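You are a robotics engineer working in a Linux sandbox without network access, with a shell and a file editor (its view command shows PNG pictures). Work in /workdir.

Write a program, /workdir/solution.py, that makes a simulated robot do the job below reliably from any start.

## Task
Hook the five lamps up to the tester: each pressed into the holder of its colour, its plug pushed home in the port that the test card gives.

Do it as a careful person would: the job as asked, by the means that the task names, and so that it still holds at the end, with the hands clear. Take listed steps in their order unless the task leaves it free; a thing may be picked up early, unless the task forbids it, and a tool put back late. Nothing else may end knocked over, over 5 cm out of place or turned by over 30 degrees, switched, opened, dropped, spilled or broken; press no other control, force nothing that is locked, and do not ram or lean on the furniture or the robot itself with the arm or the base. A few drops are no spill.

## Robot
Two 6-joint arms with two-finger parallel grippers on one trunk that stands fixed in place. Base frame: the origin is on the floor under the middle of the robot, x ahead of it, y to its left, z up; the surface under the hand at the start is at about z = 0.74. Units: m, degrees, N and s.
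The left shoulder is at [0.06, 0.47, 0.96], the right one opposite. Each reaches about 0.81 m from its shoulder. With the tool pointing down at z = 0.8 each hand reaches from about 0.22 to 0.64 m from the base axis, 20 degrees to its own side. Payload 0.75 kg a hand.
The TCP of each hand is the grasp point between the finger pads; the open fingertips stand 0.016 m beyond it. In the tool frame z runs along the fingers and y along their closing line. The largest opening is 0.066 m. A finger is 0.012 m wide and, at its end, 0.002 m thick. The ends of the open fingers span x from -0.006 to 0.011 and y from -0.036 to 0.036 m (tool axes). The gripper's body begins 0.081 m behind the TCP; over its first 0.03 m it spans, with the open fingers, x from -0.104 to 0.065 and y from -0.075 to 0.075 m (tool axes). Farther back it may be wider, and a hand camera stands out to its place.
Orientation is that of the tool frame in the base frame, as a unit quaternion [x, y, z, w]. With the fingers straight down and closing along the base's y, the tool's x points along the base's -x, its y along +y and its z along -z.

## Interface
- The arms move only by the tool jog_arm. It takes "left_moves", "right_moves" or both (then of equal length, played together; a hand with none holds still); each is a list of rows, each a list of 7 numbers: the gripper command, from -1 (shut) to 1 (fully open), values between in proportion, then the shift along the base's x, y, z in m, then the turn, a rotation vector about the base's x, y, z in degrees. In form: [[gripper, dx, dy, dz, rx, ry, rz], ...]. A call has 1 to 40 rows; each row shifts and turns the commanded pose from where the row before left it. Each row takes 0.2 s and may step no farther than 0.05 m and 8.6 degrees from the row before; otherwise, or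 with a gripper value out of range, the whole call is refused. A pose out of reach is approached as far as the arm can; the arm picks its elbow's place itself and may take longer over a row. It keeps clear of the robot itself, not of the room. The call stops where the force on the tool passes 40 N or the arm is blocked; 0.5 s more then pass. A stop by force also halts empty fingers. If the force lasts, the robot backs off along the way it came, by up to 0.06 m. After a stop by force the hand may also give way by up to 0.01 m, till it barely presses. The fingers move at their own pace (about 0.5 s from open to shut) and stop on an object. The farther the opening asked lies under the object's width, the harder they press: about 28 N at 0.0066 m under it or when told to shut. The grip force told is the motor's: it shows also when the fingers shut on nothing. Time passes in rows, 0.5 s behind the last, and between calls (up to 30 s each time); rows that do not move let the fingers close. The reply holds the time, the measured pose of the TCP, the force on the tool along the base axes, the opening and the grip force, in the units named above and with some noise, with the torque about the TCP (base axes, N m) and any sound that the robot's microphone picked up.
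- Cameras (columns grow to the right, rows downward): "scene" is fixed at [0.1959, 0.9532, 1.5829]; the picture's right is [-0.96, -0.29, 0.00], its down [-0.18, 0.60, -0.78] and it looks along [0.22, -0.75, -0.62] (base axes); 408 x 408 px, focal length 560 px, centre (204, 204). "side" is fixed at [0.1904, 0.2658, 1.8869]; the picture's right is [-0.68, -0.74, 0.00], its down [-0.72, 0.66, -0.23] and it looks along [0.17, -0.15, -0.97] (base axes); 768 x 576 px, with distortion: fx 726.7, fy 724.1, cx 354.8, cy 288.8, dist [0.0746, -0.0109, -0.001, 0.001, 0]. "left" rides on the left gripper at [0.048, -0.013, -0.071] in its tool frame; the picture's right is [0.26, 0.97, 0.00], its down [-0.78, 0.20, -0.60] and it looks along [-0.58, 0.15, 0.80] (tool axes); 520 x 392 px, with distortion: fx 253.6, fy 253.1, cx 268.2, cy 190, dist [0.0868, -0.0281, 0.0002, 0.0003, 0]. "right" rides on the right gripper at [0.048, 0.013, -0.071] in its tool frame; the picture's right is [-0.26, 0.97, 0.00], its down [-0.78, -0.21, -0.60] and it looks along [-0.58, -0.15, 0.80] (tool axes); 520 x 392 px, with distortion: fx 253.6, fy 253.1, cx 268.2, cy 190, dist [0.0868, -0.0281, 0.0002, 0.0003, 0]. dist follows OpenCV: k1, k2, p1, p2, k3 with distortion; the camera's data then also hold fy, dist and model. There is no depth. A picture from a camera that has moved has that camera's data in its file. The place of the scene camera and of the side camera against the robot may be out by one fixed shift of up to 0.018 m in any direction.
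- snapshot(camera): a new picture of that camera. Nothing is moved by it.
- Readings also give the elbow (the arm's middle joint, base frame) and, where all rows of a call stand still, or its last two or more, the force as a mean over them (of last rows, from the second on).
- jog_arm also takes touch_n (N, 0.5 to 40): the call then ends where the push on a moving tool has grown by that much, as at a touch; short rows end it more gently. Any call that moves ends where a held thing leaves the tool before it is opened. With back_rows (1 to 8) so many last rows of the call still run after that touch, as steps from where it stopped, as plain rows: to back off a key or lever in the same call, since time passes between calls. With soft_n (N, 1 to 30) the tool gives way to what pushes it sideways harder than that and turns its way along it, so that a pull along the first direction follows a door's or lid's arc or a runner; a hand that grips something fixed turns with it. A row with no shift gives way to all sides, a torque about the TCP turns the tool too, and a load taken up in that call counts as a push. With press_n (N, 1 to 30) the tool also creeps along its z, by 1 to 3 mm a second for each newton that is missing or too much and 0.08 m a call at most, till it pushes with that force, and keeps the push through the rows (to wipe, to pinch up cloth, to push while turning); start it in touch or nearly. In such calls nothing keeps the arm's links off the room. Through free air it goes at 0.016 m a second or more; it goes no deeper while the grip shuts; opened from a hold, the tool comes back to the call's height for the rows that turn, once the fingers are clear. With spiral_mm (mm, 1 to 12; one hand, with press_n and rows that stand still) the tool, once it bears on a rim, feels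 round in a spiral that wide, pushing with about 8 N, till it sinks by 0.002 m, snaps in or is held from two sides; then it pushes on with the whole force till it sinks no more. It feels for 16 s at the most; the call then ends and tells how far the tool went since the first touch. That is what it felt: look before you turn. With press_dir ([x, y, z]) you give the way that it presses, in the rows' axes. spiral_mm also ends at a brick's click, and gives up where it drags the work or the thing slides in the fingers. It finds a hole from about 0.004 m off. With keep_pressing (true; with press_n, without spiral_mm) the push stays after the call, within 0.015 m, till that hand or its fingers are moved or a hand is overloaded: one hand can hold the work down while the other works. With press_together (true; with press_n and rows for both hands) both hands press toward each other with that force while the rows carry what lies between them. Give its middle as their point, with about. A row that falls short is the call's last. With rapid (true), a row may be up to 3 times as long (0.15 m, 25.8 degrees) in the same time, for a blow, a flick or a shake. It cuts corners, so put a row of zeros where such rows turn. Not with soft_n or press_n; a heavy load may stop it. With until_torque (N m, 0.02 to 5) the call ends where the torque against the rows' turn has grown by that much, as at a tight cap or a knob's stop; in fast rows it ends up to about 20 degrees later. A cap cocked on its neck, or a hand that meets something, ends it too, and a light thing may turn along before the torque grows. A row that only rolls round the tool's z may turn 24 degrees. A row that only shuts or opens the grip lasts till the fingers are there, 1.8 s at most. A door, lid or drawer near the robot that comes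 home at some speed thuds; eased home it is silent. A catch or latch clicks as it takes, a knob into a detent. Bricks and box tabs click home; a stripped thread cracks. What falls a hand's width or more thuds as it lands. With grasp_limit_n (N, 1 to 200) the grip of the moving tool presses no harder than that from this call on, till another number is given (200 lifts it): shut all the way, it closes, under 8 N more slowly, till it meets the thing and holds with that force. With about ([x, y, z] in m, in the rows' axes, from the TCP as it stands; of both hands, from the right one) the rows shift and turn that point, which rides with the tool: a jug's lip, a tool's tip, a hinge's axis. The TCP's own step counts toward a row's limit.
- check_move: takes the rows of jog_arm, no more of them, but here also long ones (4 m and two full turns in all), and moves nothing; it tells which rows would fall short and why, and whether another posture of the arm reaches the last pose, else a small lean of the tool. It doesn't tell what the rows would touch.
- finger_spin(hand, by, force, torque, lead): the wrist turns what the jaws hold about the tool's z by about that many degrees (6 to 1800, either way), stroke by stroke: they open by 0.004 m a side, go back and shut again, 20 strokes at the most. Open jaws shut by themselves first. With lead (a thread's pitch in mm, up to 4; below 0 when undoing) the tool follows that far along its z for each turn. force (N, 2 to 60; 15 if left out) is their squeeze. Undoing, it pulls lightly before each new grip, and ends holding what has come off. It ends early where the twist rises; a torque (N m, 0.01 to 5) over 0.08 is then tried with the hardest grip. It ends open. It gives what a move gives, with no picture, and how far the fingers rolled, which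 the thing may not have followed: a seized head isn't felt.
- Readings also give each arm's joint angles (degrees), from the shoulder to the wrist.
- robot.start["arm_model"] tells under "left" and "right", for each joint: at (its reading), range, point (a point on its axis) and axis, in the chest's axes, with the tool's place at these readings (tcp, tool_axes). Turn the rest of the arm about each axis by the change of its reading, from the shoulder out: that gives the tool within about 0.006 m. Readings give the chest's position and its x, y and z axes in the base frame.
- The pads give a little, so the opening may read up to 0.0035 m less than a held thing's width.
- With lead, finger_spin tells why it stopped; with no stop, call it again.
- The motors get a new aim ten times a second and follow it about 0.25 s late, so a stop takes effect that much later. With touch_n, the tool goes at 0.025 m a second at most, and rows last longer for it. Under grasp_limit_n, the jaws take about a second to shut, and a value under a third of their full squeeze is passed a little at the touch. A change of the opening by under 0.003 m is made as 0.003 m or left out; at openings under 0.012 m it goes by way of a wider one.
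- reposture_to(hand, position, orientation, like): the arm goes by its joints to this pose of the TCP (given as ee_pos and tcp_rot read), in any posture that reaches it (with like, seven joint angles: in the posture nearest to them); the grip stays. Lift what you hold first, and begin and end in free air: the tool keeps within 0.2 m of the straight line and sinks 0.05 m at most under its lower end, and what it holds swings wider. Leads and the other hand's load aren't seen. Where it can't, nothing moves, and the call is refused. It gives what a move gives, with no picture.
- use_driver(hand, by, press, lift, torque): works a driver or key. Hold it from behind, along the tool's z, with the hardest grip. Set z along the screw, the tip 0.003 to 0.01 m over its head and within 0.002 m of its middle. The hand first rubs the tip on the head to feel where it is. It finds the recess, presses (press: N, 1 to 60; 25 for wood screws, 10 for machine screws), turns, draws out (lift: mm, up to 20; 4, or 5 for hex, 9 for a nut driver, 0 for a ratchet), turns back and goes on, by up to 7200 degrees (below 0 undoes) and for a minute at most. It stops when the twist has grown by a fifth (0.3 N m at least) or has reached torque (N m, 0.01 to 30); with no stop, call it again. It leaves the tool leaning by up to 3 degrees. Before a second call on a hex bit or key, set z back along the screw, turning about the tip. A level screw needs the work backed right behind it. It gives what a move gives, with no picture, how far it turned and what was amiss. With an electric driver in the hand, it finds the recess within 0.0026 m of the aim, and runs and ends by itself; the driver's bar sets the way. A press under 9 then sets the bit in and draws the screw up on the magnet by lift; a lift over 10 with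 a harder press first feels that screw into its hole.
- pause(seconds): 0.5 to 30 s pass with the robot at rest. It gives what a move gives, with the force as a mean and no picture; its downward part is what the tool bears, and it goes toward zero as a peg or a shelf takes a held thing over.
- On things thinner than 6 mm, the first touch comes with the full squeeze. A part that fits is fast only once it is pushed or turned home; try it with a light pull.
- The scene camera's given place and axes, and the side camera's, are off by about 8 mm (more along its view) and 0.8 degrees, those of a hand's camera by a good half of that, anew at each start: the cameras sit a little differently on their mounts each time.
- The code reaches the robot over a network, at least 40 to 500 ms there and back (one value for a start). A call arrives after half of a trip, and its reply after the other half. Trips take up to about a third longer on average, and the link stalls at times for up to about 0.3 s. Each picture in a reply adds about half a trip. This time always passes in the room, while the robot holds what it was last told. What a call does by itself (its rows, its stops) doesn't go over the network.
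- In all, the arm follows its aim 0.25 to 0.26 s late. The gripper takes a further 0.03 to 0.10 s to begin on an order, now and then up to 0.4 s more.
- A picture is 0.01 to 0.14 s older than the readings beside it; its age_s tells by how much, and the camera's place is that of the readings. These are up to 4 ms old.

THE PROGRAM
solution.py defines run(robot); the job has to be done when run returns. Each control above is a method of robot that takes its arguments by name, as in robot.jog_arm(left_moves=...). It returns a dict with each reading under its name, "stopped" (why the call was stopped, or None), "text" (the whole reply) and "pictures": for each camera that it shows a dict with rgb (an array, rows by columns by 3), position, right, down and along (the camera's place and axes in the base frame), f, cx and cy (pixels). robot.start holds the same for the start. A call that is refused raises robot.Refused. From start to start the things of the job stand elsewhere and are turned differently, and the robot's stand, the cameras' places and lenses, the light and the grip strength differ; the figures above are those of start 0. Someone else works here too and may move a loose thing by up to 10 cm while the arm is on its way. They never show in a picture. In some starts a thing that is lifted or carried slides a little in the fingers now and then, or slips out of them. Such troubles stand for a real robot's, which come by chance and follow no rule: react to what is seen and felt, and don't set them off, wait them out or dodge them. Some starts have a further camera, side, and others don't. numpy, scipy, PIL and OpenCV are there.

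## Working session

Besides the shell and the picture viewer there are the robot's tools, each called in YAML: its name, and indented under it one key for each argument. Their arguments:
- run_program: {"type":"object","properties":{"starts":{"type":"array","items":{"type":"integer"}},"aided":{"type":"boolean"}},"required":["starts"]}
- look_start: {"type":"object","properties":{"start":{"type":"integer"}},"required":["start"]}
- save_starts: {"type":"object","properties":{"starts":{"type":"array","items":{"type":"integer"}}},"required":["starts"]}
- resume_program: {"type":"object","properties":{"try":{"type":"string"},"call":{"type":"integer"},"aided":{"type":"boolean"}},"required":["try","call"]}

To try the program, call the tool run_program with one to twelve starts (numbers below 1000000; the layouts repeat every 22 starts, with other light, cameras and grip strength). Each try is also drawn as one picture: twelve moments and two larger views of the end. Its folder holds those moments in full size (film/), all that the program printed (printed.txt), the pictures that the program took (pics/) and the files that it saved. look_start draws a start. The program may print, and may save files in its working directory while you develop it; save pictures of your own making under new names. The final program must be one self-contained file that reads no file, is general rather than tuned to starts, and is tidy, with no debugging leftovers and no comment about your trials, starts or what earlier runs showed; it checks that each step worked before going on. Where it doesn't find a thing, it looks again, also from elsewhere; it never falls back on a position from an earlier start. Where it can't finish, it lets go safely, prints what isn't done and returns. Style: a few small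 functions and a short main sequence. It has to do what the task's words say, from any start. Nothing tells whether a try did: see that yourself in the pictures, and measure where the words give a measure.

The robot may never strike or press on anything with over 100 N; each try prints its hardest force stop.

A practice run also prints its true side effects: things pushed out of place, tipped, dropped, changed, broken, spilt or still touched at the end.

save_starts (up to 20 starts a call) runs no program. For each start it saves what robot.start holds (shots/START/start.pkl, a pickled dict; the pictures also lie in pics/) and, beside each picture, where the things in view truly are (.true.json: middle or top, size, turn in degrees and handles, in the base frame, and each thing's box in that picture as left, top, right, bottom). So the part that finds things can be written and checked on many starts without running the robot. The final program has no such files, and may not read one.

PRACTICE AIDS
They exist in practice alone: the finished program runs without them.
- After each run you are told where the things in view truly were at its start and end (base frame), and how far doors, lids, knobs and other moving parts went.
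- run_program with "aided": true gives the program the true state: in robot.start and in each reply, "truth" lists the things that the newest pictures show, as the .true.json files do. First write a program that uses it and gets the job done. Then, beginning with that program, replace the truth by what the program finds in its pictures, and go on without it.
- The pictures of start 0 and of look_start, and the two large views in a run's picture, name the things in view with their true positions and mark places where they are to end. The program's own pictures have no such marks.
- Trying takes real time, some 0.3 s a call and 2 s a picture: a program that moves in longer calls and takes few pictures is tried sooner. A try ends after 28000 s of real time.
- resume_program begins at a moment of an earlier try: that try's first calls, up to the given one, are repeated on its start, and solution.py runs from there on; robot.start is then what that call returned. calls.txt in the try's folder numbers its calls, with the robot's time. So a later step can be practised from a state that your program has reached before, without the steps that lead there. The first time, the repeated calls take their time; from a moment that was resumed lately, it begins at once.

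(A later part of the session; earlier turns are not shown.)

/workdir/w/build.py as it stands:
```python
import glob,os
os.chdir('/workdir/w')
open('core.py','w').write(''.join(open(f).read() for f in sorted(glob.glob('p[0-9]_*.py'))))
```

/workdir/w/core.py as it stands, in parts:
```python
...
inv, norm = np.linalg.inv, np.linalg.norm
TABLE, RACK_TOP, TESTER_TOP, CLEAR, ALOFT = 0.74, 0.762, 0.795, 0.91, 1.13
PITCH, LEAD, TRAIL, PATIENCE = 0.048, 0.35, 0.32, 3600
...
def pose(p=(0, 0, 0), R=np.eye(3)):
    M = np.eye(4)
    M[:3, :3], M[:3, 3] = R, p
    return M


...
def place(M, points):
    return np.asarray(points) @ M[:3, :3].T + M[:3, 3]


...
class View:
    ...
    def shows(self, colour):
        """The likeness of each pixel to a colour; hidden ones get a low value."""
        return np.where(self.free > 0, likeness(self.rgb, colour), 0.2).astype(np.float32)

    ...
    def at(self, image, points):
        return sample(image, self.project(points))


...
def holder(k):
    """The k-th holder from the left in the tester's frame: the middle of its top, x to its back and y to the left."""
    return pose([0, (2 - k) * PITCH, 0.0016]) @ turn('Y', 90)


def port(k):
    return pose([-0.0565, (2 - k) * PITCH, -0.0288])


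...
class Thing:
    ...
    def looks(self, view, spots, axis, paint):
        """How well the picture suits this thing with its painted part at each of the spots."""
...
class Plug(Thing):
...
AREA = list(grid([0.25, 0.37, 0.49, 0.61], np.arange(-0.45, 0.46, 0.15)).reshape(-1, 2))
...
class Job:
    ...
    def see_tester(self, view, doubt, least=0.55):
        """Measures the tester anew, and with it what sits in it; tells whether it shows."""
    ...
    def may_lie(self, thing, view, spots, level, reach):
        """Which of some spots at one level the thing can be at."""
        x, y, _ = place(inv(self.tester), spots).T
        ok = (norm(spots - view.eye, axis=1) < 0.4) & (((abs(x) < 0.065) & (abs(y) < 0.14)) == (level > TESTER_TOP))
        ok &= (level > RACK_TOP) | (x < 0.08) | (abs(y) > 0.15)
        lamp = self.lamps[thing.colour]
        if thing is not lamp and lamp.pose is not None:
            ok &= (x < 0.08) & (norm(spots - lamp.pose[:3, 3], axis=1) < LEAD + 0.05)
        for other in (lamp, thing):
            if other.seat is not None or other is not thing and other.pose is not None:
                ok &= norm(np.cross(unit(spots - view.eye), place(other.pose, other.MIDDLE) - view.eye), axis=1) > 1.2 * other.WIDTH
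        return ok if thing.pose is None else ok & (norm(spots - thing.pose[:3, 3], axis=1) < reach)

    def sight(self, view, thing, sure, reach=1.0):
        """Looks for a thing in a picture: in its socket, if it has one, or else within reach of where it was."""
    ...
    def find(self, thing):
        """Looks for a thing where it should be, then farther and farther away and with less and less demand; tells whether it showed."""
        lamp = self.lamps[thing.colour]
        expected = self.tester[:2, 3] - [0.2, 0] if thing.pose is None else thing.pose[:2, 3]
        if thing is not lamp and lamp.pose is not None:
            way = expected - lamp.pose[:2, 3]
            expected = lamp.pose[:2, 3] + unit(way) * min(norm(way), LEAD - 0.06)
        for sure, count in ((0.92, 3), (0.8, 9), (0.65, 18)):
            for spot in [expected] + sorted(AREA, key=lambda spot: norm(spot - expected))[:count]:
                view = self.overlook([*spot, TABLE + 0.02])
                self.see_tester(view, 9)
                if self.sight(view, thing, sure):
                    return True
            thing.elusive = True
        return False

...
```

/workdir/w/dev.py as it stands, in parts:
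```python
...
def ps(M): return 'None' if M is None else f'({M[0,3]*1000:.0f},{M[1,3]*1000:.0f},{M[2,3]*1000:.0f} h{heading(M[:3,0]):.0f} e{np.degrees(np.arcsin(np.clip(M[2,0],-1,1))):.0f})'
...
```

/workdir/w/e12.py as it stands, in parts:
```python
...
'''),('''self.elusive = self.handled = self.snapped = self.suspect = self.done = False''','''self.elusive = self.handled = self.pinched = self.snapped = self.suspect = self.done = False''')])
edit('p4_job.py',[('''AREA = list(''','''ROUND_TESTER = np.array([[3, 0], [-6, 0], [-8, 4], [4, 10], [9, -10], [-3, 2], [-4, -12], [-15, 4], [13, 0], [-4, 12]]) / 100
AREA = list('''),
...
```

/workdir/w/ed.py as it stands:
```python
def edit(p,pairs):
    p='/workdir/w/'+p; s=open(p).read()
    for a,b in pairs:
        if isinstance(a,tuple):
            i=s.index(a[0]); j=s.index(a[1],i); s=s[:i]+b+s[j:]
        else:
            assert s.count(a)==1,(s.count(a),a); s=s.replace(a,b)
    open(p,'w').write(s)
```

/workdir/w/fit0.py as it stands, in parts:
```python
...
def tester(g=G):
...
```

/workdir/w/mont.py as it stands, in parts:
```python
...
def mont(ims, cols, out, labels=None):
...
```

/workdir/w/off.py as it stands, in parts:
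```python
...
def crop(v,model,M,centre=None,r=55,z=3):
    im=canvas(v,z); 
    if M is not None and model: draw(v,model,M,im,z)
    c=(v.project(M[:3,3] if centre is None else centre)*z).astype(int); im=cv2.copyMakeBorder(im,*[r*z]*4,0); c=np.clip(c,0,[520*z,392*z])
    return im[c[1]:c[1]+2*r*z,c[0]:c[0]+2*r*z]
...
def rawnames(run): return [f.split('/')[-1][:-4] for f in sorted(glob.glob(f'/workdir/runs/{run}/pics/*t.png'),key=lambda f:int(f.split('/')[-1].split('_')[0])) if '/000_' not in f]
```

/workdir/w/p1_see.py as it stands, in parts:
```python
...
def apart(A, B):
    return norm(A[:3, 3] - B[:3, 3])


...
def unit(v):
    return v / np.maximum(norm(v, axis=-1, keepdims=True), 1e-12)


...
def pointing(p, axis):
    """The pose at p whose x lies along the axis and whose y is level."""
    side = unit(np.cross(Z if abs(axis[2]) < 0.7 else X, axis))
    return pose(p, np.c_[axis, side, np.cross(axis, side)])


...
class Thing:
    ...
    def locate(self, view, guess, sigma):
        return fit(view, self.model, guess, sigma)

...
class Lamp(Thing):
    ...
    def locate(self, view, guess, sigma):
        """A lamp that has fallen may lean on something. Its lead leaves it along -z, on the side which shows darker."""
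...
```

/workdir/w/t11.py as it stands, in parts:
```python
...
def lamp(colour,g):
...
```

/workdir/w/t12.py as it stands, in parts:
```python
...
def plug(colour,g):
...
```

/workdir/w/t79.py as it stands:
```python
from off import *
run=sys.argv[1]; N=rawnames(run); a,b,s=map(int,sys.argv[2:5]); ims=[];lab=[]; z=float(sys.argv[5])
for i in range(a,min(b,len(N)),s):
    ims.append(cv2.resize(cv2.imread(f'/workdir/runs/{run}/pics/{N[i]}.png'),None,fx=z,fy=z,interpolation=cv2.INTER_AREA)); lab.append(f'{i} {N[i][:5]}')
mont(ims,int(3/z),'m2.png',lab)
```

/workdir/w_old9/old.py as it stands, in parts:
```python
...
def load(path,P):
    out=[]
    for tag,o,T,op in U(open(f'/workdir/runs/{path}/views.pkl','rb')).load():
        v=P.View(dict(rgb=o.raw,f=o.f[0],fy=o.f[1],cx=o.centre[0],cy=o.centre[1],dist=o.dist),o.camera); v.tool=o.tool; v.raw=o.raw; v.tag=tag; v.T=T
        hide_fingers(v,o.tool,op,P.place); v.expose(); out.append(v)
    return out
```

```bash
cd /workdir/w; grep -n "PATIENCE *[=,]" p*.py | head -2; ls ../runs/067_start513/pics/*.png | wc -l; python3 t79.py 067_start513 26 62 1 0.375; sed -n '/^class Thing/,$p' p1_see.py
```

```text
p1_see.py:20:PITCH, LEAD, TRAIL, PATIENCE = 0.048, 0.35, 0.32, 3600
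285
class Thing:
    """A lamp or a plug. PAINTED, BLACK and their surroundings are points with z towards the camera; PLUMB is the axis that is vertical when it lies."""

    def __init__(self, colour):
        self.colour, self.name = colour, f'{colour} {type(self).__name__.lower()}'
        self.pose = self.seat = self.home = None
        self.elusive = self.handled = self.pinched = self.snapped = self.suspect = self.done = False
        self.proud, self.failures = 0, []

    def at_home(self):
        """Whether its pin is in the right socket, however deep."""
        return self.seat is not None and apart(self.seat, self.home) < 0.001

    def unseat(self):
        self.seat, self.snapped, self.done = None, False, False

    def swivel(self, axes, *degrees):
        """A turn about the place where the fingers hold it."""
        return pose(self.STATION * X) @ turn(axes, *degrees) @ pose(-self.STATION * X)

    def tipped(self, M, pitch, roll):
        """The pose M with another pitch and roll."""
        return pose(place(M, self.MIDDLE)) @ turn('ZYX', heading(M[:3, 0]), pitch, roll) @ pose(-self.MIDDLE)

    def balls(self):
        """Its body as a row of balls (middle and radius) in the tester's frame, if it sits in a socket."""
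        return [] if self.seat is None else [(place(self.seat, x * X), 0.6 * self.WIDTH) for x in np.arange(-0.003, -0.028, -0.008)]

    def box(self, M):
        """The room that it takes up at pose M, with a plug's stiff end of lead: the pose of the middle and the half sizes."""
        return M @ pose(-self.LENGTH / 2 * X), np.array([self.LENGTH, self.WIDTH, self.WIDTH]) / 2

    def looks(self, view, spots, axis, paint):
        """How well the picture suits this thing with its painted part at each of the spots."""
        towards = view.eye - spots
        up = unit(towards - np.outer(towards @ axis, axis))
        frames = np.stack([np.broadcast_to(axis, up.shape), np.cross(up, axis), up], 1)

        def values(image, points):
            return view.at(image, spots[:, None] + (points - self.MIDDLE).reshape(-1, 3) @ frames)
        painted, beside = values(view.rgb, self.PAINTED).mean(1, keepdims=True), values(view.rgb, self.BY_PAINTED)
        distinct = ramp(norm(beside - painted, axis=2), 10, 30) * ramp(beside.max(2), 40, 70)
        dark = ramp(values(view.rgb, self.BLACK).mean((1, 2)) / (values(view.rgb, self.BY_BLACK).mean((1, 2)) + 1), 0.85, 0.3)
        alike = values(paint, self.PAINTED).mean(1) - 0.8 * (self.colour != 'white') * values(paint, self.BY_PAINTED).mean(1)
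        return np.maximum(alike, 0) ** 2 * distinct.mean(1) ** 2 * dark * values(view.free, self.BLACK).min(1)

    def candidates(self, view, allowed):
        """The likeliest poses of this thing in the picture, with a liking for its last one; more of them if it has been hard to find."""
        paint, grey, found = view.shows(self.colour), view.rgb.mean(2), []
        black = ((grey < 0.6 * cv2.blur(grey, (31, 31))) * view.free).astype(np.float32)
        for level, axes in self.RESTS:
            spots = grid(np.arange(0.15, 0.75, 0.002), np.arange(-0.58, 0.58, 0.002), [level])[:, :, 0]
            by_black = cv2.dilate(view.at(black, spots), np.ones((23, 23))) > 0.5
            spots = spots[by_black & (view.at(cv2.blur(paint, (3, 3)), spots) > 0.7)]
            spots = spots[allowed(spots, level)]
            if len(spots):
                scores = np.array([self.looks(view, spots, axis, paint) for axis in axes])
                if self.pose is not None:
                    scores *= 1 + 3 * np.outer(np.array(axes) @ self.pose[:3, 0] > 0.9, norm(spots - place(self.pose, self.MIDDLE), axis=1) < 0.04)
                for _ in range(8 if self.elusive else 3):
                    a, i = np.unravel_index(scores.argmax(), scores.shape)
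                    found.append((scores[a, i], pointing(spots[i], axes[a]) @ pose(-self.MIDDLE)))
                    scores[:, norm(spots - spots[i], axis=1) < 0.02] = 0
        return [M for score, M in sorted(found, key=lambda item: -item[0])[:20 if self.elusive else 4] if score > 0.05]

    def locate(self, view, guess, sigma):
        return fit(view, self.model, guess, sigma)

    def has_colour(self, view, M, lenient):
        """Whether its colour shows at pose M. A lenient test allows for a lead across the paint and for a sheen on it."""
        up = unit(place(inv(M), view.eye) * [0, 1, 1])
        patch = grid([-0.006, -0.002, 0.002], lenient * self.WIDTH * np.array([-0.25, 0, 0.25]), [0.4 * self.WIDTH])
        skin = view.at(view.rgb, place(M, self.MIDDLE + patch @ [X, np.cross(up, X), up]))
        sheen = 0.6 * (lenient and self.colour != 'white') * skin.min(-1, keepdims=True)
        return likeness(1.3 * skin - sheen, self.colour).max() > 0.3

    def measure(self, view, guess, sigma):
        """This thing's pose near the guess, or None if its outline or its colour doesn't show there, and how sure that is (about 1 is sure)."""
        M, share = self.locate(view, guess, sigma)
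        if M is None or not self.has_colour(view, M, share > 0.76):
            return None, 0
        return M, share + 0.4 * self.looks(view, place(M, [self.MIDDLE]), M[:3, 0], view.shows(self.colour))[0]

    def grip(self, angle, lying):
        """The tool's pose in this thing's frame, with the pads on its axis, or as much higher as the table demands."""
        G = pose(self.STATION * X) @ leaning(0, angle) @ pose([-0.0025, 0, -0.01])
        up = np.sign(np.cos(np.radians(angle)))
        lowest = (up * place(G, [[0.011, 0, 0.018], [-0.006, 0, 0.018]])[:, 2]).min()
        return pose(lying * up * max(0.002 - self.WIDTH / 2 - lowest, 0) * Z) @ G


LEVEL_AXES = [turn('Z', yaw)[:3, 0] for yaw in range(0, 360, 12)]


class Lamp(Thing):
    WIDTH, WIDEST, LENGTH, PIN, ENTERED, STATION, BEST_AIM = 0.021, 0.023, 0.038, 0.0137, 0.0045, -0.017, -1.0
    ANGLES = {110: 0.15, 115: 0, 120: 0, 125: 0.03, 130: 0.08, 135: 0.15, 140: 0.25, 145: 0.4, 150: 0.6, 165: 50, 180: 50, 195: 50}
    MIDDLE, PLUMB = -0.029 * X, 'Y'
    PAINTED = grid([-0.033, -0.028], [-0.004, 0, 0.004], [0.005])
    BY_PAINTED = np.r_[grid([-0.034, -0.027], [-0.016, 0.016], [0]).reshape(-1, 3), [[-0.047, 0, 0]]]
    BLACK = grid([-0.015, -0.009, -0.004], [-0.006, 0, 0.006], [0.009])
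    BY_BLACK = grid([-0.015, -0.006], [-0.016, 0.016], [0])
    RESTS = [(RACK_TOP + 0.029, [-Z]), (TESTER_TOP + 0.029, [-Z]), (TABLE + 0.0105, LEVEL_AXES), (TESTER_TOP + 0.0105, LEVEL_AXES)]

    def locate(self, view, guess, sigma):
        """A lamp that has fallen may lean on something. Its lead leaves it along -z, on the side which shows darker."""
        M, share = super().locate(view, guess if upright(guess) else pointing(guess[:3, 3], guess[:3, 0]), sigma)
        for pitch in (-27, 20):
            if M is not None and not upright(M) and share < 0.75:
                M, share = max((M, share), super().locate(view, self.tipped(M, pitch, 0), sigma), key=lambda item: item[1] + 0.03 * (item[0] is M))
        if M is None or upright(M):
            return M, share
        stub = grid([-0.0075, -0.0055], [0], [-0.013, -0.016, -0.019])
        return min((M @ turn('X', roll) for roll in (-90, 90)), key=lambda M: view.at(view.rgb, place(M, stub)).mean()), share

    def model(self, eye):
        body, dome, neck, crown = 0.0102, 0.00955, -0.02255 * X, -0.02755 * X
        a, glass = unit(eye * [0, 1, 1]), tint(self.colour) if norm(eye) > 0.15 else ANY    # from near by, the dome mirrors the gripper
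        b, half = np.cross(a, X), np.arccos(min(body / norm(eye[1:]), 1))
        parts = [arc(0 * X, body, a, b, 20, DARK, np.degrees(half), a + X), arc(neck, dome, a, b, 20, PAINT[self.colour], np.degrees(half), a + X)]
        for s in (-1, 1):
            d = a * np.cos(half) + s * b * np.sin(half)
            parts += [line(body * d, body * d + neck, d, 12, DARK), line(dome * d + neck, dome * d + crown, d, 4, glass)]
        if eye[0] > 0.02:
            parts += [line(0.002 * X + 0.003 * d, 0.012 * X + 0.003 * d, d, 8, ANY) for d in (b, -b)]
            parts[0] = arc(0 * X, body, -a, b, 20, DARK, 180 - np.degrees(half))
        e = eye - crown
        k = min(dome / norm(e), 0.9)
        return np.vstack(parts + [arc(crown + k * k * e, dome * np.sqrt(1 - k * k), np.cross(unit(e), b), b, 24, glass, 85)])


class Plug(Thing):
    WIDTH, WIDEST, LENGTH, PIN, ENTERED, STATION, BEST_AIM = 0.012, 0.0165, 0.05, 0.009, 0.0022, -0.017, 0.2
    ANGLES = {20: 0.2, 25: 0.03, 30: 0, 35: 0.2, 40: 0.6, 10: 50, 0: 50, -15: 50, 170: 50, 180: 50, 195: 50, 210: 50}
    MIDDLE, PLUMB = -0.013 * X, 'Z'
    PAINTED = grid([-0.021, -0.016, -0.01, -0.005], [-0.003, 0.003], [0.004])
    BY_PAINTED = np.r_[grid([-0.02, -0.013, -0.006], [-0.013, 0.013], [0]).reshape(-1, 3), [[0.015, 0, 0], [0.019, 0, 0]]]
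    BLACK = np.r_[grid([-0.031, -0.034], [-0.0015, 0.0015], [0.001]).reshape(-1, 3), [[-0.039, 0, 0], [-0.043, 0, 0]]]
    BY_BLACK = grid([-0.04, -0.033], [-0.009, 0.009], [0])
    RESTS = [(TABLE + 0.006, LEVEL_AXES), (TESTER_TOP + 0.006, LEVEL_AXES)]

    def locate(self, view, guess, sigma):
        """A loose plug may lie on an edge or stand on its nose, which shows only from near by. Its roll is left out, as the fingers undo it."""
        M, share = super().locate(view, guess, sigma)
        if self.seat is not None:
            return M, share
        pitch = -np.degrees(np.arcsin(guess[2, 0]))
        for pitch, roll in itertools.product((pitch, 30 * (pitch < 15)), (0, 45)) if apart(view.camera, guess) < 0.25 else ():
            if share < 0.82:
                M, share = max((M, share), super().locate(view, self.tipped(guess, pitch, roll), [4, 4, 5, 8, 6, 8]), key=lambda item: item[1] + 0.03 * (item[0] is M))
        return M if M is None else pointing(M[:3, 3], M[:3, 0]), share

    def model(self, eye):
        half, rounding, pin = np.array([0.0114, 0.0044, 0.0044]), 0.0015, 0.00225
        eye, parts = eye - self.MIDDLE, []
        for d, corner in itertools.product(np.eye(3), itertools.product((-1, 1), repeat=3)):
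            if d @ corner > 0 and (1 - d) @ (eye * corner > half) == 1:
                middle = (1 - d) * corner * half
                out = unit(np.cross(d, eye - middle))
                middle += rounding * out * np.sign(out @ middle)
                before_case = self.colour == 'white' and middle[0] > 0.01 and norm(eye) < 0.11
                parts.append(line(middle - half * d, middle + half * d, middle, 16 if d[0] else 7, -DARK if before_case else tint(self.colour)))
        up = unit(eye * [0, 1, 1])
        side = np.cross(X, up)
        for d in (side, -side):
            parts += [line(-0.013 * X + 0.0039 * d, -0.023 * X + 0.0025 * d, d, 10, DARK), line(0.013 * X + pin * d, 0.0205 * X + pin * d, d, 6, ANY)]
        parts.append(arc(0.0205 * X, pin, np.cross(unit(eye - 0.0205 * X), side), side, 6, ANY, 80))
        if eye[0] < -0.013:
            parts.append(arc(-0.013 * X, 0.0039, up, side, 10, -PAINT[self.colour], 80, up + X))
        E = np.vstack(parts)
        spans = np.sort((np.array([-half, half])[:, None] - eye) / (E[:, :3] - eye + 1e-12), axis=0)
        E[:, :3] += self.MIDDLE
        return E[spans[0].max(1) > np.minimum(spans[1].min(1), 1)]
```

View /workdir/w/m2.png

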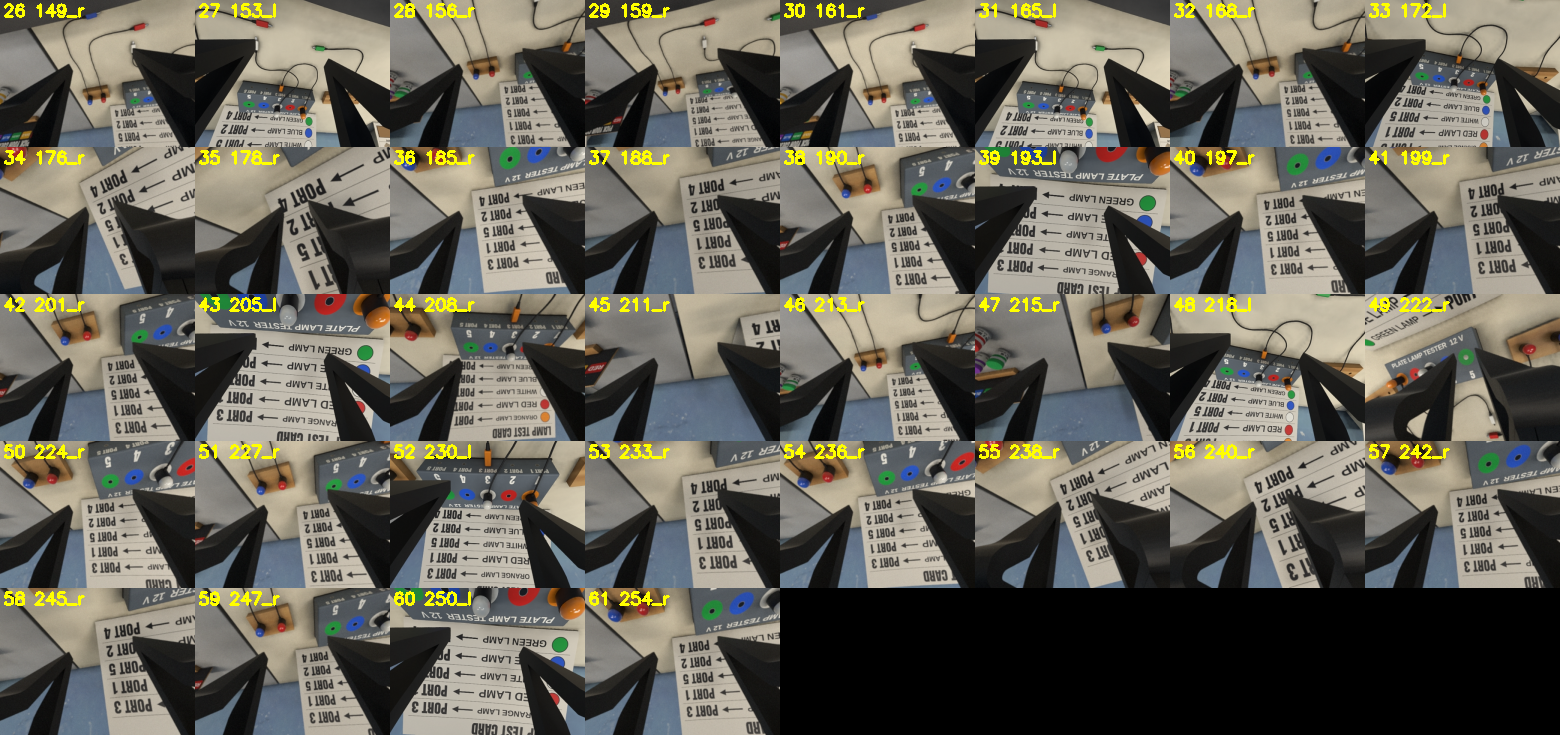

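```bash
cd /workdir/w; cat off.py; ls ../shots | tr '\n' ' '; sed -n 175,190p p3_arm.py; cat t89.py | head -30
```

```text
"""offline helpers"""
import sys,glob,pickle,re,time; sys.path.insert(0,'/workdir/w')
import core,dev
from core import *
from dev import mm,ps,draw
from mont import mont
def view(run,n):
    d=pickle.load(open(f'/workdir/runs/{run}/looks/{n:03d}.pkl','rb')); v=View(d['pic'],d['camera'])
    for side,hull in itertools.product((-1,1),FINGER_HULLS): v.hide(place(d['tool'],(hull+[0,d['opening']/2,0])*[1,side,1]))
    v.expose(); v.d=d; v.run,v.n=run,n
    return v
def canvas(v,z=2): return cv2.resize((255*(np.clip(v.d['pic']['rgb']/255.*v.rgb.mean()/v.d['pic']['rgb'].mean(),0,1))**.8).astype(np.uint8)[...,::-1],None,fx=z,fy=z,interpolation=cv2.INTER_CUBIC)
def crop(v,model,M,centre=None,r=55,z=3):
    im=canvas(v,z); 
    if M is not None and model: draw(v,model,M,im,z)
    c=(v.project(M[:3,3] if centre is None else centre)*z).astype(int); im=cv2.copyMakeBorder(im,*[r*z]*4,0); c=np.clip(c,0,[520*z,392*z])
    return im[c[1]:c[1]+2*r*z,c[0]:c[0]+2*r*z]
def fits(run): return pickle.load(open(f'/workdir/runs/{run}/fits.pkl','rb'))
def thing(name): c,k=name.split(); return (Lamp if k=='lamp' else Plug)(c)
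def truth(v,name):
    c,k=name.split(); return v.d['truth'].get(c+(' plate lamp' if k=='lamp' else ' lamp plug'))
def true_tester(v):
    T=v.d['truth'].get('lamp tester'); return T and pose([*T['centre'][:2],TESTER_TOP])@turn('Z',(T['yaw']+180)%180-90)
def runs(p): return sorted(d.split('/')[-1] for d in glob.glob('/workdir/runs/'+p))
import json
def rawview(run,name):
    p=f'/workdir/runs/{run}/pics/{name}'; pic=json.load(open(p+'.json')); pic['rgb']=cv2.imread(p+'.png')[...,::-1].copy()
    side=name.split('_')[1]; s=1 if side=='right' else -1
    mount=pose([0.048,0.013*s,-0.071],Rotation.from_matrix(np.c_[[-0.26*s,0.97,0],[-0.78,-0.205*s,-0.6],[-0.58,-0.15*s,0.8]]).as_matrix())
    v=View(pic,camera_of(pic)); tool=camera_of(pic)@inv(mount)
    for sd,hull in itertools.product((-1,1),FINGER_HULLS): v.hide(place(tool,(hull+[0,0.033,0])*[1,sd,1]))
    v.expose(); v.d=dict(pic=pic,tool=tool); return v
def rawnames(run): return [f.split('/')[-1][:-4] for f in sorted(glob.glob(f'/workdir/runs/{run}/pics/*t.png'),key=lambda f:int(f.split('/')[-1].split('_')[0])) if '/000_' not in f]
0 1 10 11 12 13 14 15 16 17 18 19 2 20 21 22 23 24 25 26 27 28 29 3 30 31 32 33 34 35 36 37 38 39 4 5 503 6 7 8 9         if self.true_mount is None:
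            self.calibrate(View(picture, camera_of(picture)))
        view = View(picture, self.pose @ (self.mount if self.true_mount is None else self.true_mount))
        for side, hull in itertools.product((-1, 1), FINGER_HULLS):
            view.hide(place(self.pose, (hull + [0, self.opening / 2, 0]) * [1, side, 1]))
        view.expose()
        return view

    def calibrate(self, view):
        """Finds where the camera truly sits on the gripper, from where the fingers show."""
        pivot = pose(self.mount[:3, 3])
        fingers, _ = fit(view, finger_model(self.opening, pivot[:3, 3]), self.pose @ pivot, [5, 5, 5, 0.25, 0.25, 0.25], 0.7)
        if fingers is not None:
            self.true_mount = pivot @ inv(fingers) @ view.camera
from off import *
O=pickle.load(open('discs.pkl','rb'))
g=grid(np.arange(0.025,-0.04,-.0005),np.arange(0.03,-0.03,-.0005)); r=norm(g,axis=2)
ring=(r>.0055)&(r<.011)&(g[...,0]<.003); disc=(r>.006)&(r<.016)
def dark(im): v=im.max(2); return (v[ring]<.45*np.percentile(v[disc],70)).mean()
O.sort(key=lambda o:-dark(o[5]))
print(np.round([dark(o[5]) for o in O[:60]],2))
mont([cv2.resize((255*(np.clip(o[5]/255,0,1))**.7).astype(np.uint8)[...,::-1],None,fx=1.5,fy=1.5) for o in O[:32]],8,'m2.png',[f'{o[0][9:]}:{o[1]} {o[4][:7] if o[3] else "miss"}' for o in O[:32]])
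print([(o[0][9:],o[1],o[4],round(dark(o[5]),2)) for o in O if 'FAIL' in o[4]])
```

save_starts:
  starts: [513,515]

```text
shots/513: start.pkl, pics/000_scene.true.json, pics/000_right.true.json, pics/000_left.true.json, pics/000_side.true.json
shots/515: start.pkl, pics/000_scene.true.json, pics/000_right.true.json, pics/000_left.true.json, pics/000_side.true.json
```

```bash
cd /workdir/w; cat > t90.py <<'E'
from off import *
run='067_start513'; N=rawnames(run)
class F:
    start=pickle.load(open('/workdir/shots/513/start.pkl','rb')); Refused=Exception
    @staticmethod
    def snapshot(camera):
        p=f'/workdir/runs/{run}/pics/{F.name}'; pic=json.load(open(p+'.json')); pic['rgb']=cv2.imread(p+'.png')[...,::-1].copy(); F.pic=pic
        return dict(pictures={camera:pic})
job=Job(F); job.colours=['orange','red','white','blue','green']; job.tester=pose([0.5,0.035,TESTER_TOP])
def look(i):
    F.name=N[i]; a=job.arms['right' in N[i]]; a.opening=0.066; v=a.look(); v.d=dict(pic=F.pic); return v
for i in range(12): look(i)
for k,c in enumerate(job.colours): job.lamps[c].home=holder(k)
for t,s in ((job.lamps['orange'],holder(0)),(job.lamps['white'],holder(2)),(job.plugs['orange'],port(2))): t.seat=s; t.pose=job.tester@s
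t=job.plugs['white']; m0=Plug.measure; ims=[]; lab=[]
def meas(s,v,g,sg):
    M,m=m0(s,v,g,sg)
    if m>0.3: print('   ',ps(inv(job.tester)@g),'->',ps(inv(job.tester)@M),f'{m:.2f} looks {s.looks(v,place(M,[s.MIDDLE]),M[:3,0],v.shows(s.colour))[0]:.2f}'); ims.append(crop(v,s.model,M,r=35)); lab.append(f'{i} {m:.2f}')
    return M,m
Plug.measure=meas
for i in map(int,sys.argv[1:]):
    v=look(i); ok=job.see_tester(v,9); t.pose=None; t.elusive=i>28
    print(i,N[i],ok,ps(job.tester)); job.sight(v,t,0.8)
mont(ims[:21],7,'m2.png',lab)
E
timeout 280 python3 t90.py 25 26 27 29 33 44 48
```

```text
25 147_right True (504,8,781 h-4 e-2)
    (-186,-326,-43 h28 e2) -> (-193,-332,-40 h19 e4) 0.57 looks 0.22
    (-219,-93,-43 h-176 e-2) -> (-214,-90,-47 h-179 e3) 1.05 looks 0.71
    (-53,-31,18 h-152 e-2) -> (-48,-31,28 h-164 e-3) 0.73 looks 0.00
26 149_right True (504,12,782 h-4 e-2)
    (13,-138,19 h-8 e2) -> (16,-131,38 h1 e-1) 0.76 looks 0.01
27 153_left True (493,22,798 h0 e0)
29 159_right True (504,8,781 h-4 e-2)
    (-217,-94,-43 h-176 e-2) -> (-213,-91,-48 h-178 e4) 1.16 looks 0.71
    (-164,-325,-43 h28 e2) -> (-167,-330,-39 h20 e5) 0.59 looks 0.21
    (-188,-327,-44 h28 e2) -> (-192,-333,-42 h19 e5) 0.58 looks 0.23
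    (-268,-130,-45 h-104 e-1) -> (-264,-129,-40 h-97 e1) 0.61 looks 0.25
33 172_left True (495,21,798 h-0 e0)
    (-107,239,-41 h0 e-0) -> (-106,240,-35 h9 e2) 0.74 looks 0.60
    (53,-43,0 h144 e2) -> (53,-47,1 h152 e8) 0.82 looks 0.54
    (52,-82,-2 h-156 e-1) -> (54,-81,4 h-142 e1) 0.68 looks 0.16
    (14,142,9 h84 e3) -> (15,141,9 h76 e-1) 0.72 looks 0.48
    (-188,71,-48 h-132 e-2) -> (-172,74,-43 h-117 e2) 0.52 looks 0.10
    (48,90,7 h-12 e-1) -> (47,89,-1 h-21 e-11) 0.66 looks 0.17
    (33,-98,-2 h168 e1) -> (32,-94,-3 h163 e3) 0.53 looks 0.09
    (35,-130,-4 h168 e1) -> (44,-120,15 h155 e-5) 0.70 looks 0.01
    (47,31,4 h-144 e-1) -> (46,32,6 h-145 e-4) 0.60 looks 0.12
    (40,78,6 h168 e1) -> (39,79,4 h172 e-1) 0.65 looks 0.10
44 208_right True (500,24,790 h-4 e-3)
    (32,-87,14 h-152 e-2) -> (34,-84,19 h-148 e1) 0.57 looks 0.06
    (33,-52,14 h148 e-3) -> (29,-50,14 h146 e-9) 0.66 looks 0.44
    (58,-70,15 h112 e-2) -> (59,-75,17 h112 e-2) 0.61 looks 0.08
    (30,-104,14 h-164 e-2) -> (34,-101,24 h-165 e1) 0.77 looks 0.01
    (61,-40,15 h-104 e0) -> (60,-35,18 h-88 e1) 0.65 looks 0.11
48 218_left True (494,21,798 h-0 e0)
    (53,-43,0 h144 e2) -> (53,-48,2 h146 e2) 0.70 looks 0.50
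    (12,142,9 h84 e3) -> (14,142,10 h79 e-0) 0.78 looks 0.49
    (53,-86,-2 h-144 e-1) -> (55,-81,3 h-141 e1) 0.68 looks 0.19
    (-140,-2,-52 h-60 e-2) -> (-135,-7,-49 h-58 e-3) 0.57 looks 0.20
    (48,90,7 h-12 e-1) -> (47,89,-1 h-21 e-11) 0.66 looks 0.15
    (33,-98,-2 h168 e1) -> (40,-100,15 h168 e-8) 0.85 looks 0.00
    (45,31,4 h-144 e-1) -> (46,32,4 h-148 e4) 0.63 looks 0.20
    (32,-74,-1 h156 e1) -> (30,-78,-3 h163 e-1) 0.55 looks 0.19
```

View /workdir/w/m2.png

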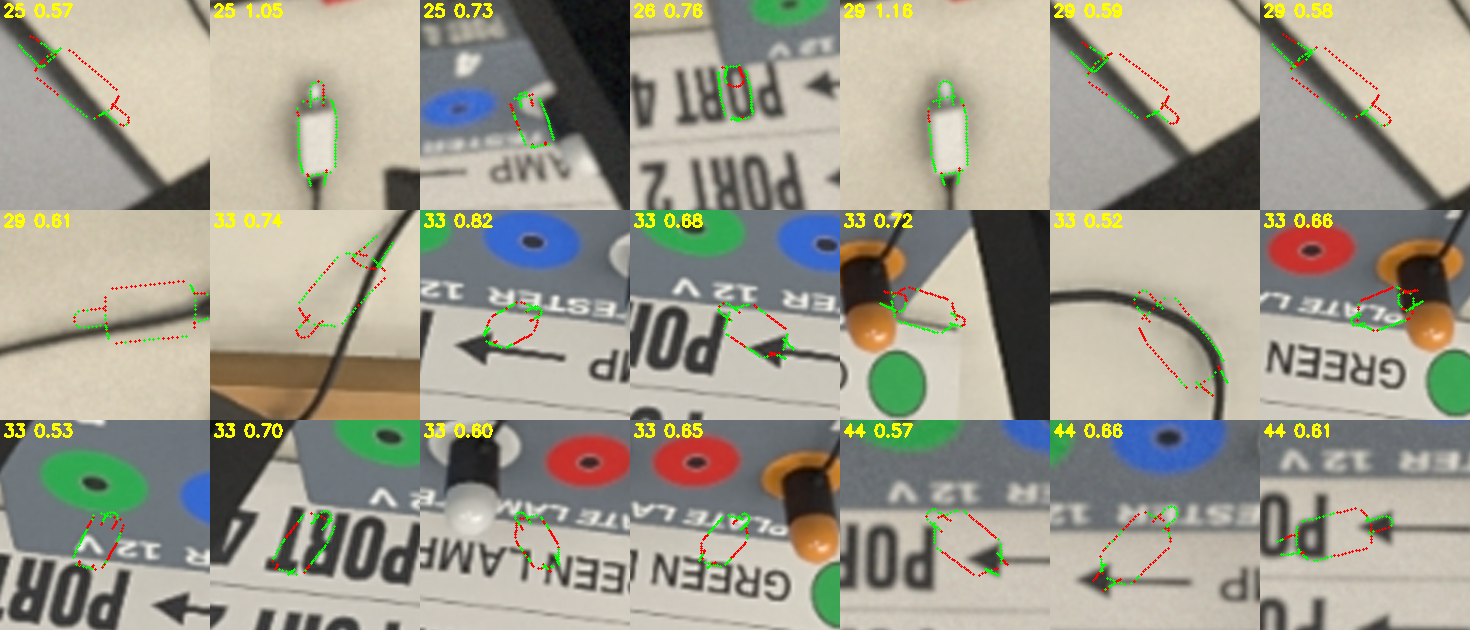

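```bash
cd /workdir/w; sed '/^for i in map/,$d' t90.py > t91.py; cat >> t91.py <<'E'
def meas(s,v,g,sg):
    M,m=m0(s,v,g,sg); M2,sh=s.locate(v,g,sg)
    if apart(g,pose([.285,-.07,.746]))<.03: print('   ',ps(g),'->',ps(M2),f'{m:.2f} share {sh:.2f}')
    return M,m
Plug.measure=meas
a=job.arms[1]
for op in (0.066,0.0655,0.065,0.0665):
    a.true_mount=None
    for i in range(12):
        if 'right' in N[i]: F.name=N[i]; a.opening=op; a.look()
    for i in (25,29):
        v=look(i); job.see_tester(v,9); spot=place(a.pose,[-0.04,0,0.18]); t.elusive=i>28
        t.pose=pointing([*spot[:2],.746],unit(np.r_[spot[:2]-[.5,.035],0])); print(op,i,ps(t.pose)); print('  ',job.sight(v,t,0.8))
E
timeout 280 python3 t91.py; sed -n '/^def fit/,/^def /p' p1_see.py; sed -n '/^def nearest_edges/,/^def /p' p1_see.py
```

```text
0.066 25 (267,-120,746 h-146 e0)
    (282,-87,746 h-156 e0) -> (281,-80,745 h-163 e-0) 0.65 share 0.57
    (261,-85,746 h-168 e0) -> None 0.00 share 0.44
   False
0.066 29 (272,-109,746 h-148 e0)
    (285,-92,746 h-144 e0) -> None 0.00 share 0.38
    (304,-87,746 h-156 e0) -> (301,-81,743 h-165 e-0) 0.65 share 0.56
    (261,-85,746 h-168 e0) -> (267,-81,751 h-174 e0) 0.48 share 0.48
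   False
0.0655 25 (267,-120,746 h-146 e0)
    (282,-87,746 h-156 e0) -> (284,-68,741 h178 e8) 1.08 share 0.82
    (261,-87,746 h-168 e0) -> None 0.00 share 0.41
   True
0.0655 29 (272,-109,746 h-148 e0)
    (280,-87,746 h-156 e0) -> None 0.00 share 0.47
    (302,-87,746 h-156 e0) -> (300,-81,742 h-163 e2) 0.66 share 0.58
   False
0.065 25 (267,-120,746 h-146 e0)
    (282,-87,746 h-156 e0) -> (284,-68,741 h178 e7) 1.09 share 0.83
    (261,-87,746 h-168 e0) -> None 0.00 share 0.40
   True
0.065 29 (272,-109,746 h-148 e0)
    (280,-87,746 h-156 e0) -> None 0.00 share 0.45
    (302,-87,746 h-156 e0) -> (300,-81,743 h-165 e1) 0.66 share 0.57
   False
0.0665 25 (267,-120,746 h-146 e0)
    (282,-87,746 h-156 e0) -> (283,-81,744 h-162 e1) 0.65 share 0.54
    (261,-85,746 h-168 e0) -> None 0.00 share 0.44
   False
0.0665 29 (272,-109,746 h-148 e0)
    (285,-92,746 h-144 e0) -> None 0.00 share 0.33
    (304,-87,746 h-156 e0) -> (301,-81,743 h-165 e-1) 0.63 share 0.54
    (261,-85,746 h-168 e0) -> None 0.00 share 0.47
   False
def fit(view, model, guess, sigma, least=0.5):
    """Lays a model's outline on the picture's edges; sigma is the doubt about the guess (mm and degrees, in its own axes).
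    Gives the pose, or None if less than the least share of the outline finds an edge, and that share."""
    sigma = np.r_[np.divide(sigma[:3], 1000), np.radians(sigma[3:])]

    def best(*starts):
        return max((refine(view, model, guess, sigma, x) for x in starts), key=lambda result: result[1] - norm(result[0] / sigma) ** 2)
    x = best(np.zeros(6), search(view, model, guess, sigma))[0]
    nearer = 0.07 * np.r_[place(inv(guess), view.eye) - x[:3], 0, 0, 0]
    x, hits, seen = best(x, x + nearer, x - nearer)
    return guess @ nudge(x) if hits >= max(least * seen, 20) else None, hits / (seen + 5)


def finger_model(opening, origin):
def nearest_edges(view, uv, n, contrast, reach):
    """How far along its normal each sample's edge lies in the picture (pixels), and how steep it is."""
    s = np.arange(-reach - 1, reach + 1.01, 0.5)
    profile = sample(view.rgb, uv[:, None] + s[:, None] * n[:, None])
    slope = strength(profile[:, :-2] - profile[:, 2:], contrast[:, None]) * np.maximum(130 / (profile.mean((1, 2)) + 20), 1)[:, None]
    a, b, c = slope[:, :-2], slope[:, 1:-1], slope[:, 2:]
    merit = np.where((b >= a) & (b > c), np.minimum(b, 40) * np.exp(-0.5 * (s[2:-2] / reach) ** 2), 0)
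    k, i = np.arange(len(uv)), merit.argmax(1)
    a, b, c = a[k, i], b[k, i], c[k, i]
    return s[2:-2][i] + 0.25 * (a - c) / np.minimum(a - 2 * b + c, -1e-6), b * (merit.max(1) > 0)


def refine(view, model, guess, sigma, x):
```

```bash
cd /workdir/w; python3 - <<'E'
from ed import edit
edit('p1_see.py',[('''        """The likeliest poses of this thing in the picture, with a liking for its last one; more of them if it has been hard to find."""''',
'''        """The likeliest poses of this thing in the picture, and the likeliest near its last one; more of them if it has been hard to find."""'''),
('''                    scores *= 1 + 3 * np.outer(np.array(axes) @ self.pose[:3, 0] > 0.9, norm(spots - place(self.pose, self.MIDDLE), axis=1) < 0.04)
''','''                    near = scores * np.outer(np.array(axes) @ self.pose[:3, 0] > 0.9, norm(spots - place(self.pose, self.MIDDLE), axis=1) < 0.04)
                    a, i = np.unravel_index(near.argmax(), near.shape)
                    found.append((4 * near[a, i], spots[i], axes[a]))
'''),
('''found.append((scores[a, i], pointing(spots[i], axes[a]) @ pose(-self.MIDDLE)))''','''found.append((scores[a, i], spots[i], axes[a]))'''),
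('''        return [M for score, M in sorted(found, key=lambda item: -item[0])[:20 if self.elusive else 4] if score > 0.05]''',
'''        found.sort(key=lambda item: -item[0])
        return [pointing(spot, axis) @ pose(-self.MIDDLE) for score, spot, axis in found[:20 if self.elusive else 4 + (self.pose is not None)] if score > 0.05]''')])
edit('p4_job.py',[('''        """Which of some spots at one level the thing can be at."""''','''        """Which of some spots at one level the thing can be at. The card's letters, seen past the tester's edges, are no plug."""'''),
('''            ok &= (x < 0.08) & (norm(spots - lamp.pose[:3, 3], axis=1) < LEAD + 0.05)
''','''            ok &= norm(spots - lamp.pose[:3, 3], axis=1) < LEAD + 0.05
            ok &= (x < 0.03) & (abs(y) < 0.12) if level > TESTER_TOP else x < 0.08
'''),
('''        for sure, count in ((0.92, 3), (0.8, 9), (0.65, 18)):
            for spot in [expected] + sorted(AREA, key=lambda spot: norm(spot - expected))[:count]:''',
'''        in_front = [self.tester[:2, 3] + [-0.2, side] for side in (-0.08, 0.08)]
        for sure, count in ((0.92, 3), (0.8, 9), (0.65, 18)):
            for spot in [expected] + sorted(AREA, key=lambda spot: norm(spot - expected))[:count] + in_front:''')])
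E
cd ..; python3 w/build.py; python3 w/lint.py; cd w; (timeout 200 python3 t91.py | grep -c True) & (timeout 200 python3 t90.py 26 33 44 48 ) ; wait; diff cand_067.py core.py
```

```text
finger_model unused {'eye'}
read_digits unused {'middle'}
unknown attrs set()
never used set()
1506 lines, longest 190
26 149_right True (503,12,782 h-4 e-2)
33 172_left True (495,21,798 h-0 e0)
    (-107,239,-41 h0 e-0) -> (-106,240,-35 h9 e2) 0.74 looks 0.60
    (-188,71,-48 h-132 e-2) -> (-172,74,-43 h-117 e2) 0.52 looks 0.10
    (-24,13,3 h168 e1) -> (-26,13,1 h170 e-4) 0.63 looks 0.14
    (37,81,6 h-36 e-2) -> (39,78,4 h-42 e-5) 0.65 looks 0.11
    (-32,-13,2 h-48 e-2) -> (-29,-11,6 h-41 e-2) 0.54 looks 0.00
44 208_right True (500,24,790 h-4 e-3)
    (13,-84,13 h172 e-3) -> (16,-92,30 h175 e-8) 0.72 looks 0.00
    (-21,112,9 h-32 e2) -> (-22,117,12 h-31 e5) 0.47 looks 0.00
    (-46,1,9 h28 e2) -> (-46,-3,7 h-3 e-40) 0.71 looks 0.29
48 218_left True (494,21,798 h-0 e0)
    (-140,-2,-52 h-60 e-2) -> (-135,-7,-49 h-58 e-3) 0.57 looks 0.20
    (40,79,6 h-36 e-2) -> (43,78,2 h-51 e-1) 0.65 looks 0.08
8
386c386
<         """The likeliest poses of this thing in the picture, with a liking for its last one; more of them if it has been hard to find."""
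---
>         """The likeliest poses of this thing in the picture, and the likeliest near its last one; more of them if it has been hard to find."""
397c397,399
<                     scores *= 1 + 3 * np.outer(np.array(axes) @ self.pose[:3, 0] > 0.9, norm(spots - place(self.pose, self.MIDDLE), axis=1) < 0.04)
---
>                     near = scores * np.outer(np.array(axes) @ self.pose[:3, 0] > 0.9, norm(spots - place(self.pose, self.MIDDLE), axis=1) < 0.04)
>                     a, i = np.unravel_index(near.argmax(), near.shape)
>                     found.append((4 * near[a, i], spots[i], axes[a]))
400c402
<                     found.append((scores[a, i], pointing(spots[i], axes[a]) @ pose(-self.MIDDLE)))
---
>                     found.append((scores[a, i], spots[i], axes[a]))
402c404,405
<         return [M for score, M in sorted(found, key=lambda item: -item[0])[:20 if self.elusive else 4] if score > 0.05]
---
>         found.sort(key=lambda item: -item[0])
>         return [pointing(spot, axis) @ pose(-self.MIDDLE) for score, spot, axis in found[:20 if self.elusive else 4 + (self.pose is not None)] if score > 0.05]
1032c1035
<         """Which of some spots at one level the thing can be at."""
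---
>         """Which of some spots at one level the thing can be at. The card's letters, seen past the tester's edges, are no plug."""
1038c1041,1042
<             ok &= (x < 0.08) & (norm(spots - lamp.pose[:3, 3], axis=1) < LEAD + 0.05)
---
>             ok &= norm(spots - lamp.pose[:3, 3], axis=1) < LEAD + 0.05
>             ok &= (x < 0.03) & (abs(y) < 0.12) if level > TESTER_TOP else x < 0.08
1104a1109
>         in_front = [self.tester[:2, 3] + [-0.2, side] for side in (-0.08, 0.08)]
1106c1111
<             for spot in [expected] + sorted(AREA, key=lambda spot: norm(spot - expected))[:count]:
---
>             for spot in [expected] + sorted(AREA, key=lambda spot: norm(spot - expected))[:count] + in_front:
```

```bash
cd /workdir/w; ls ../runs/067_start515/pics/*.png | wc -l; python3 t79.py 067_start515 11 112 1 0.25
```

```text
114
```

View /workdir/w/m2.png

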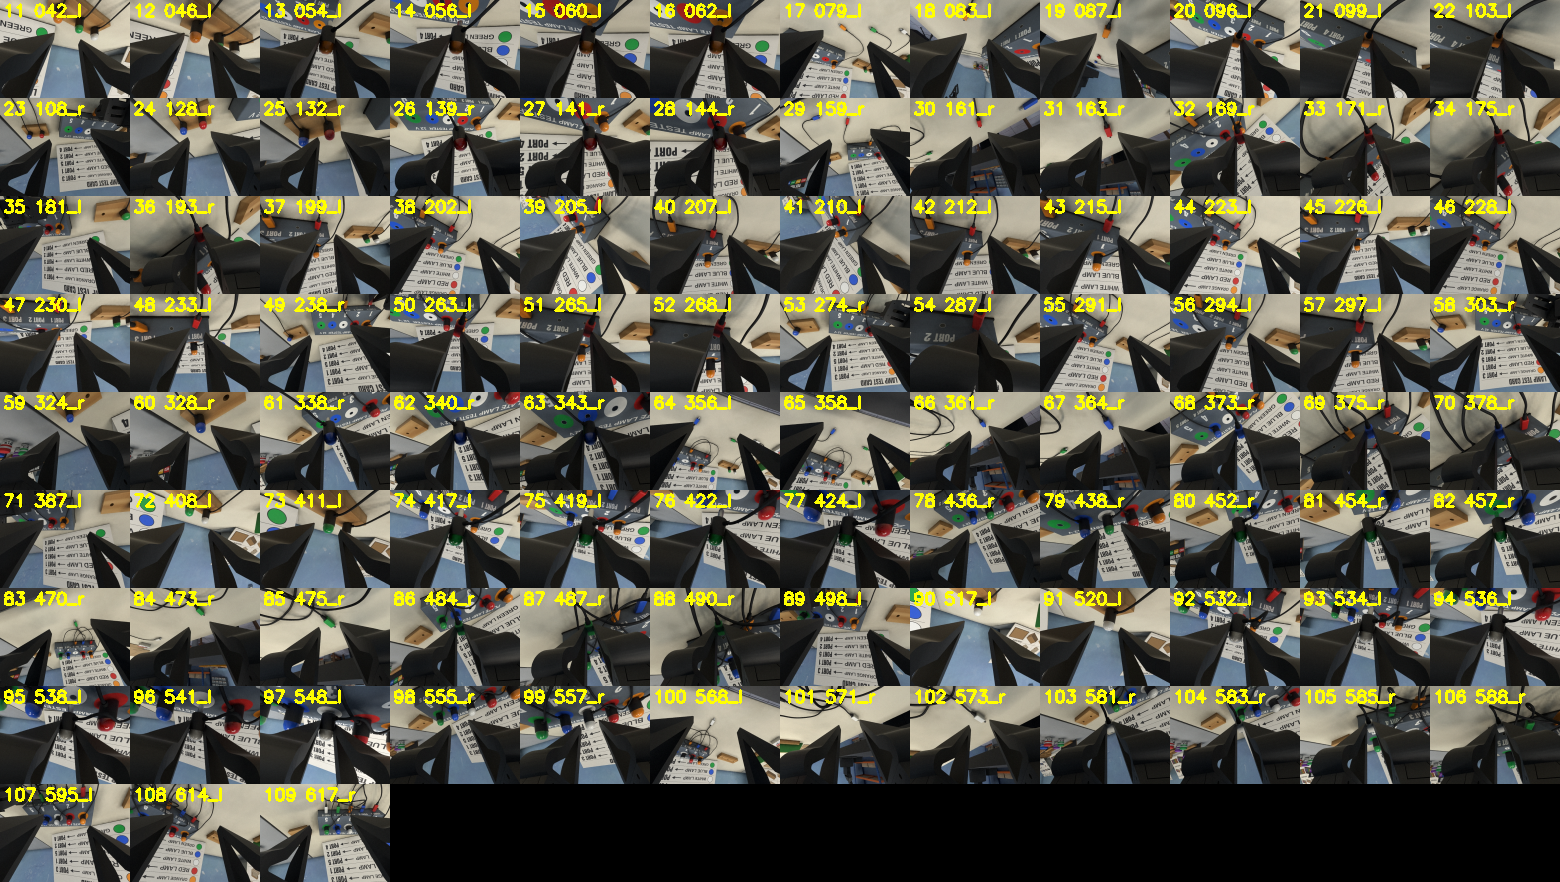

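```bash
cd /workdir; cp w/cand_067.py w/good_067.py; cp w/core.py solution.py; cp w/core.py w/cand_068.py; python3 -c "import solution"
```

```text
(no output)
```

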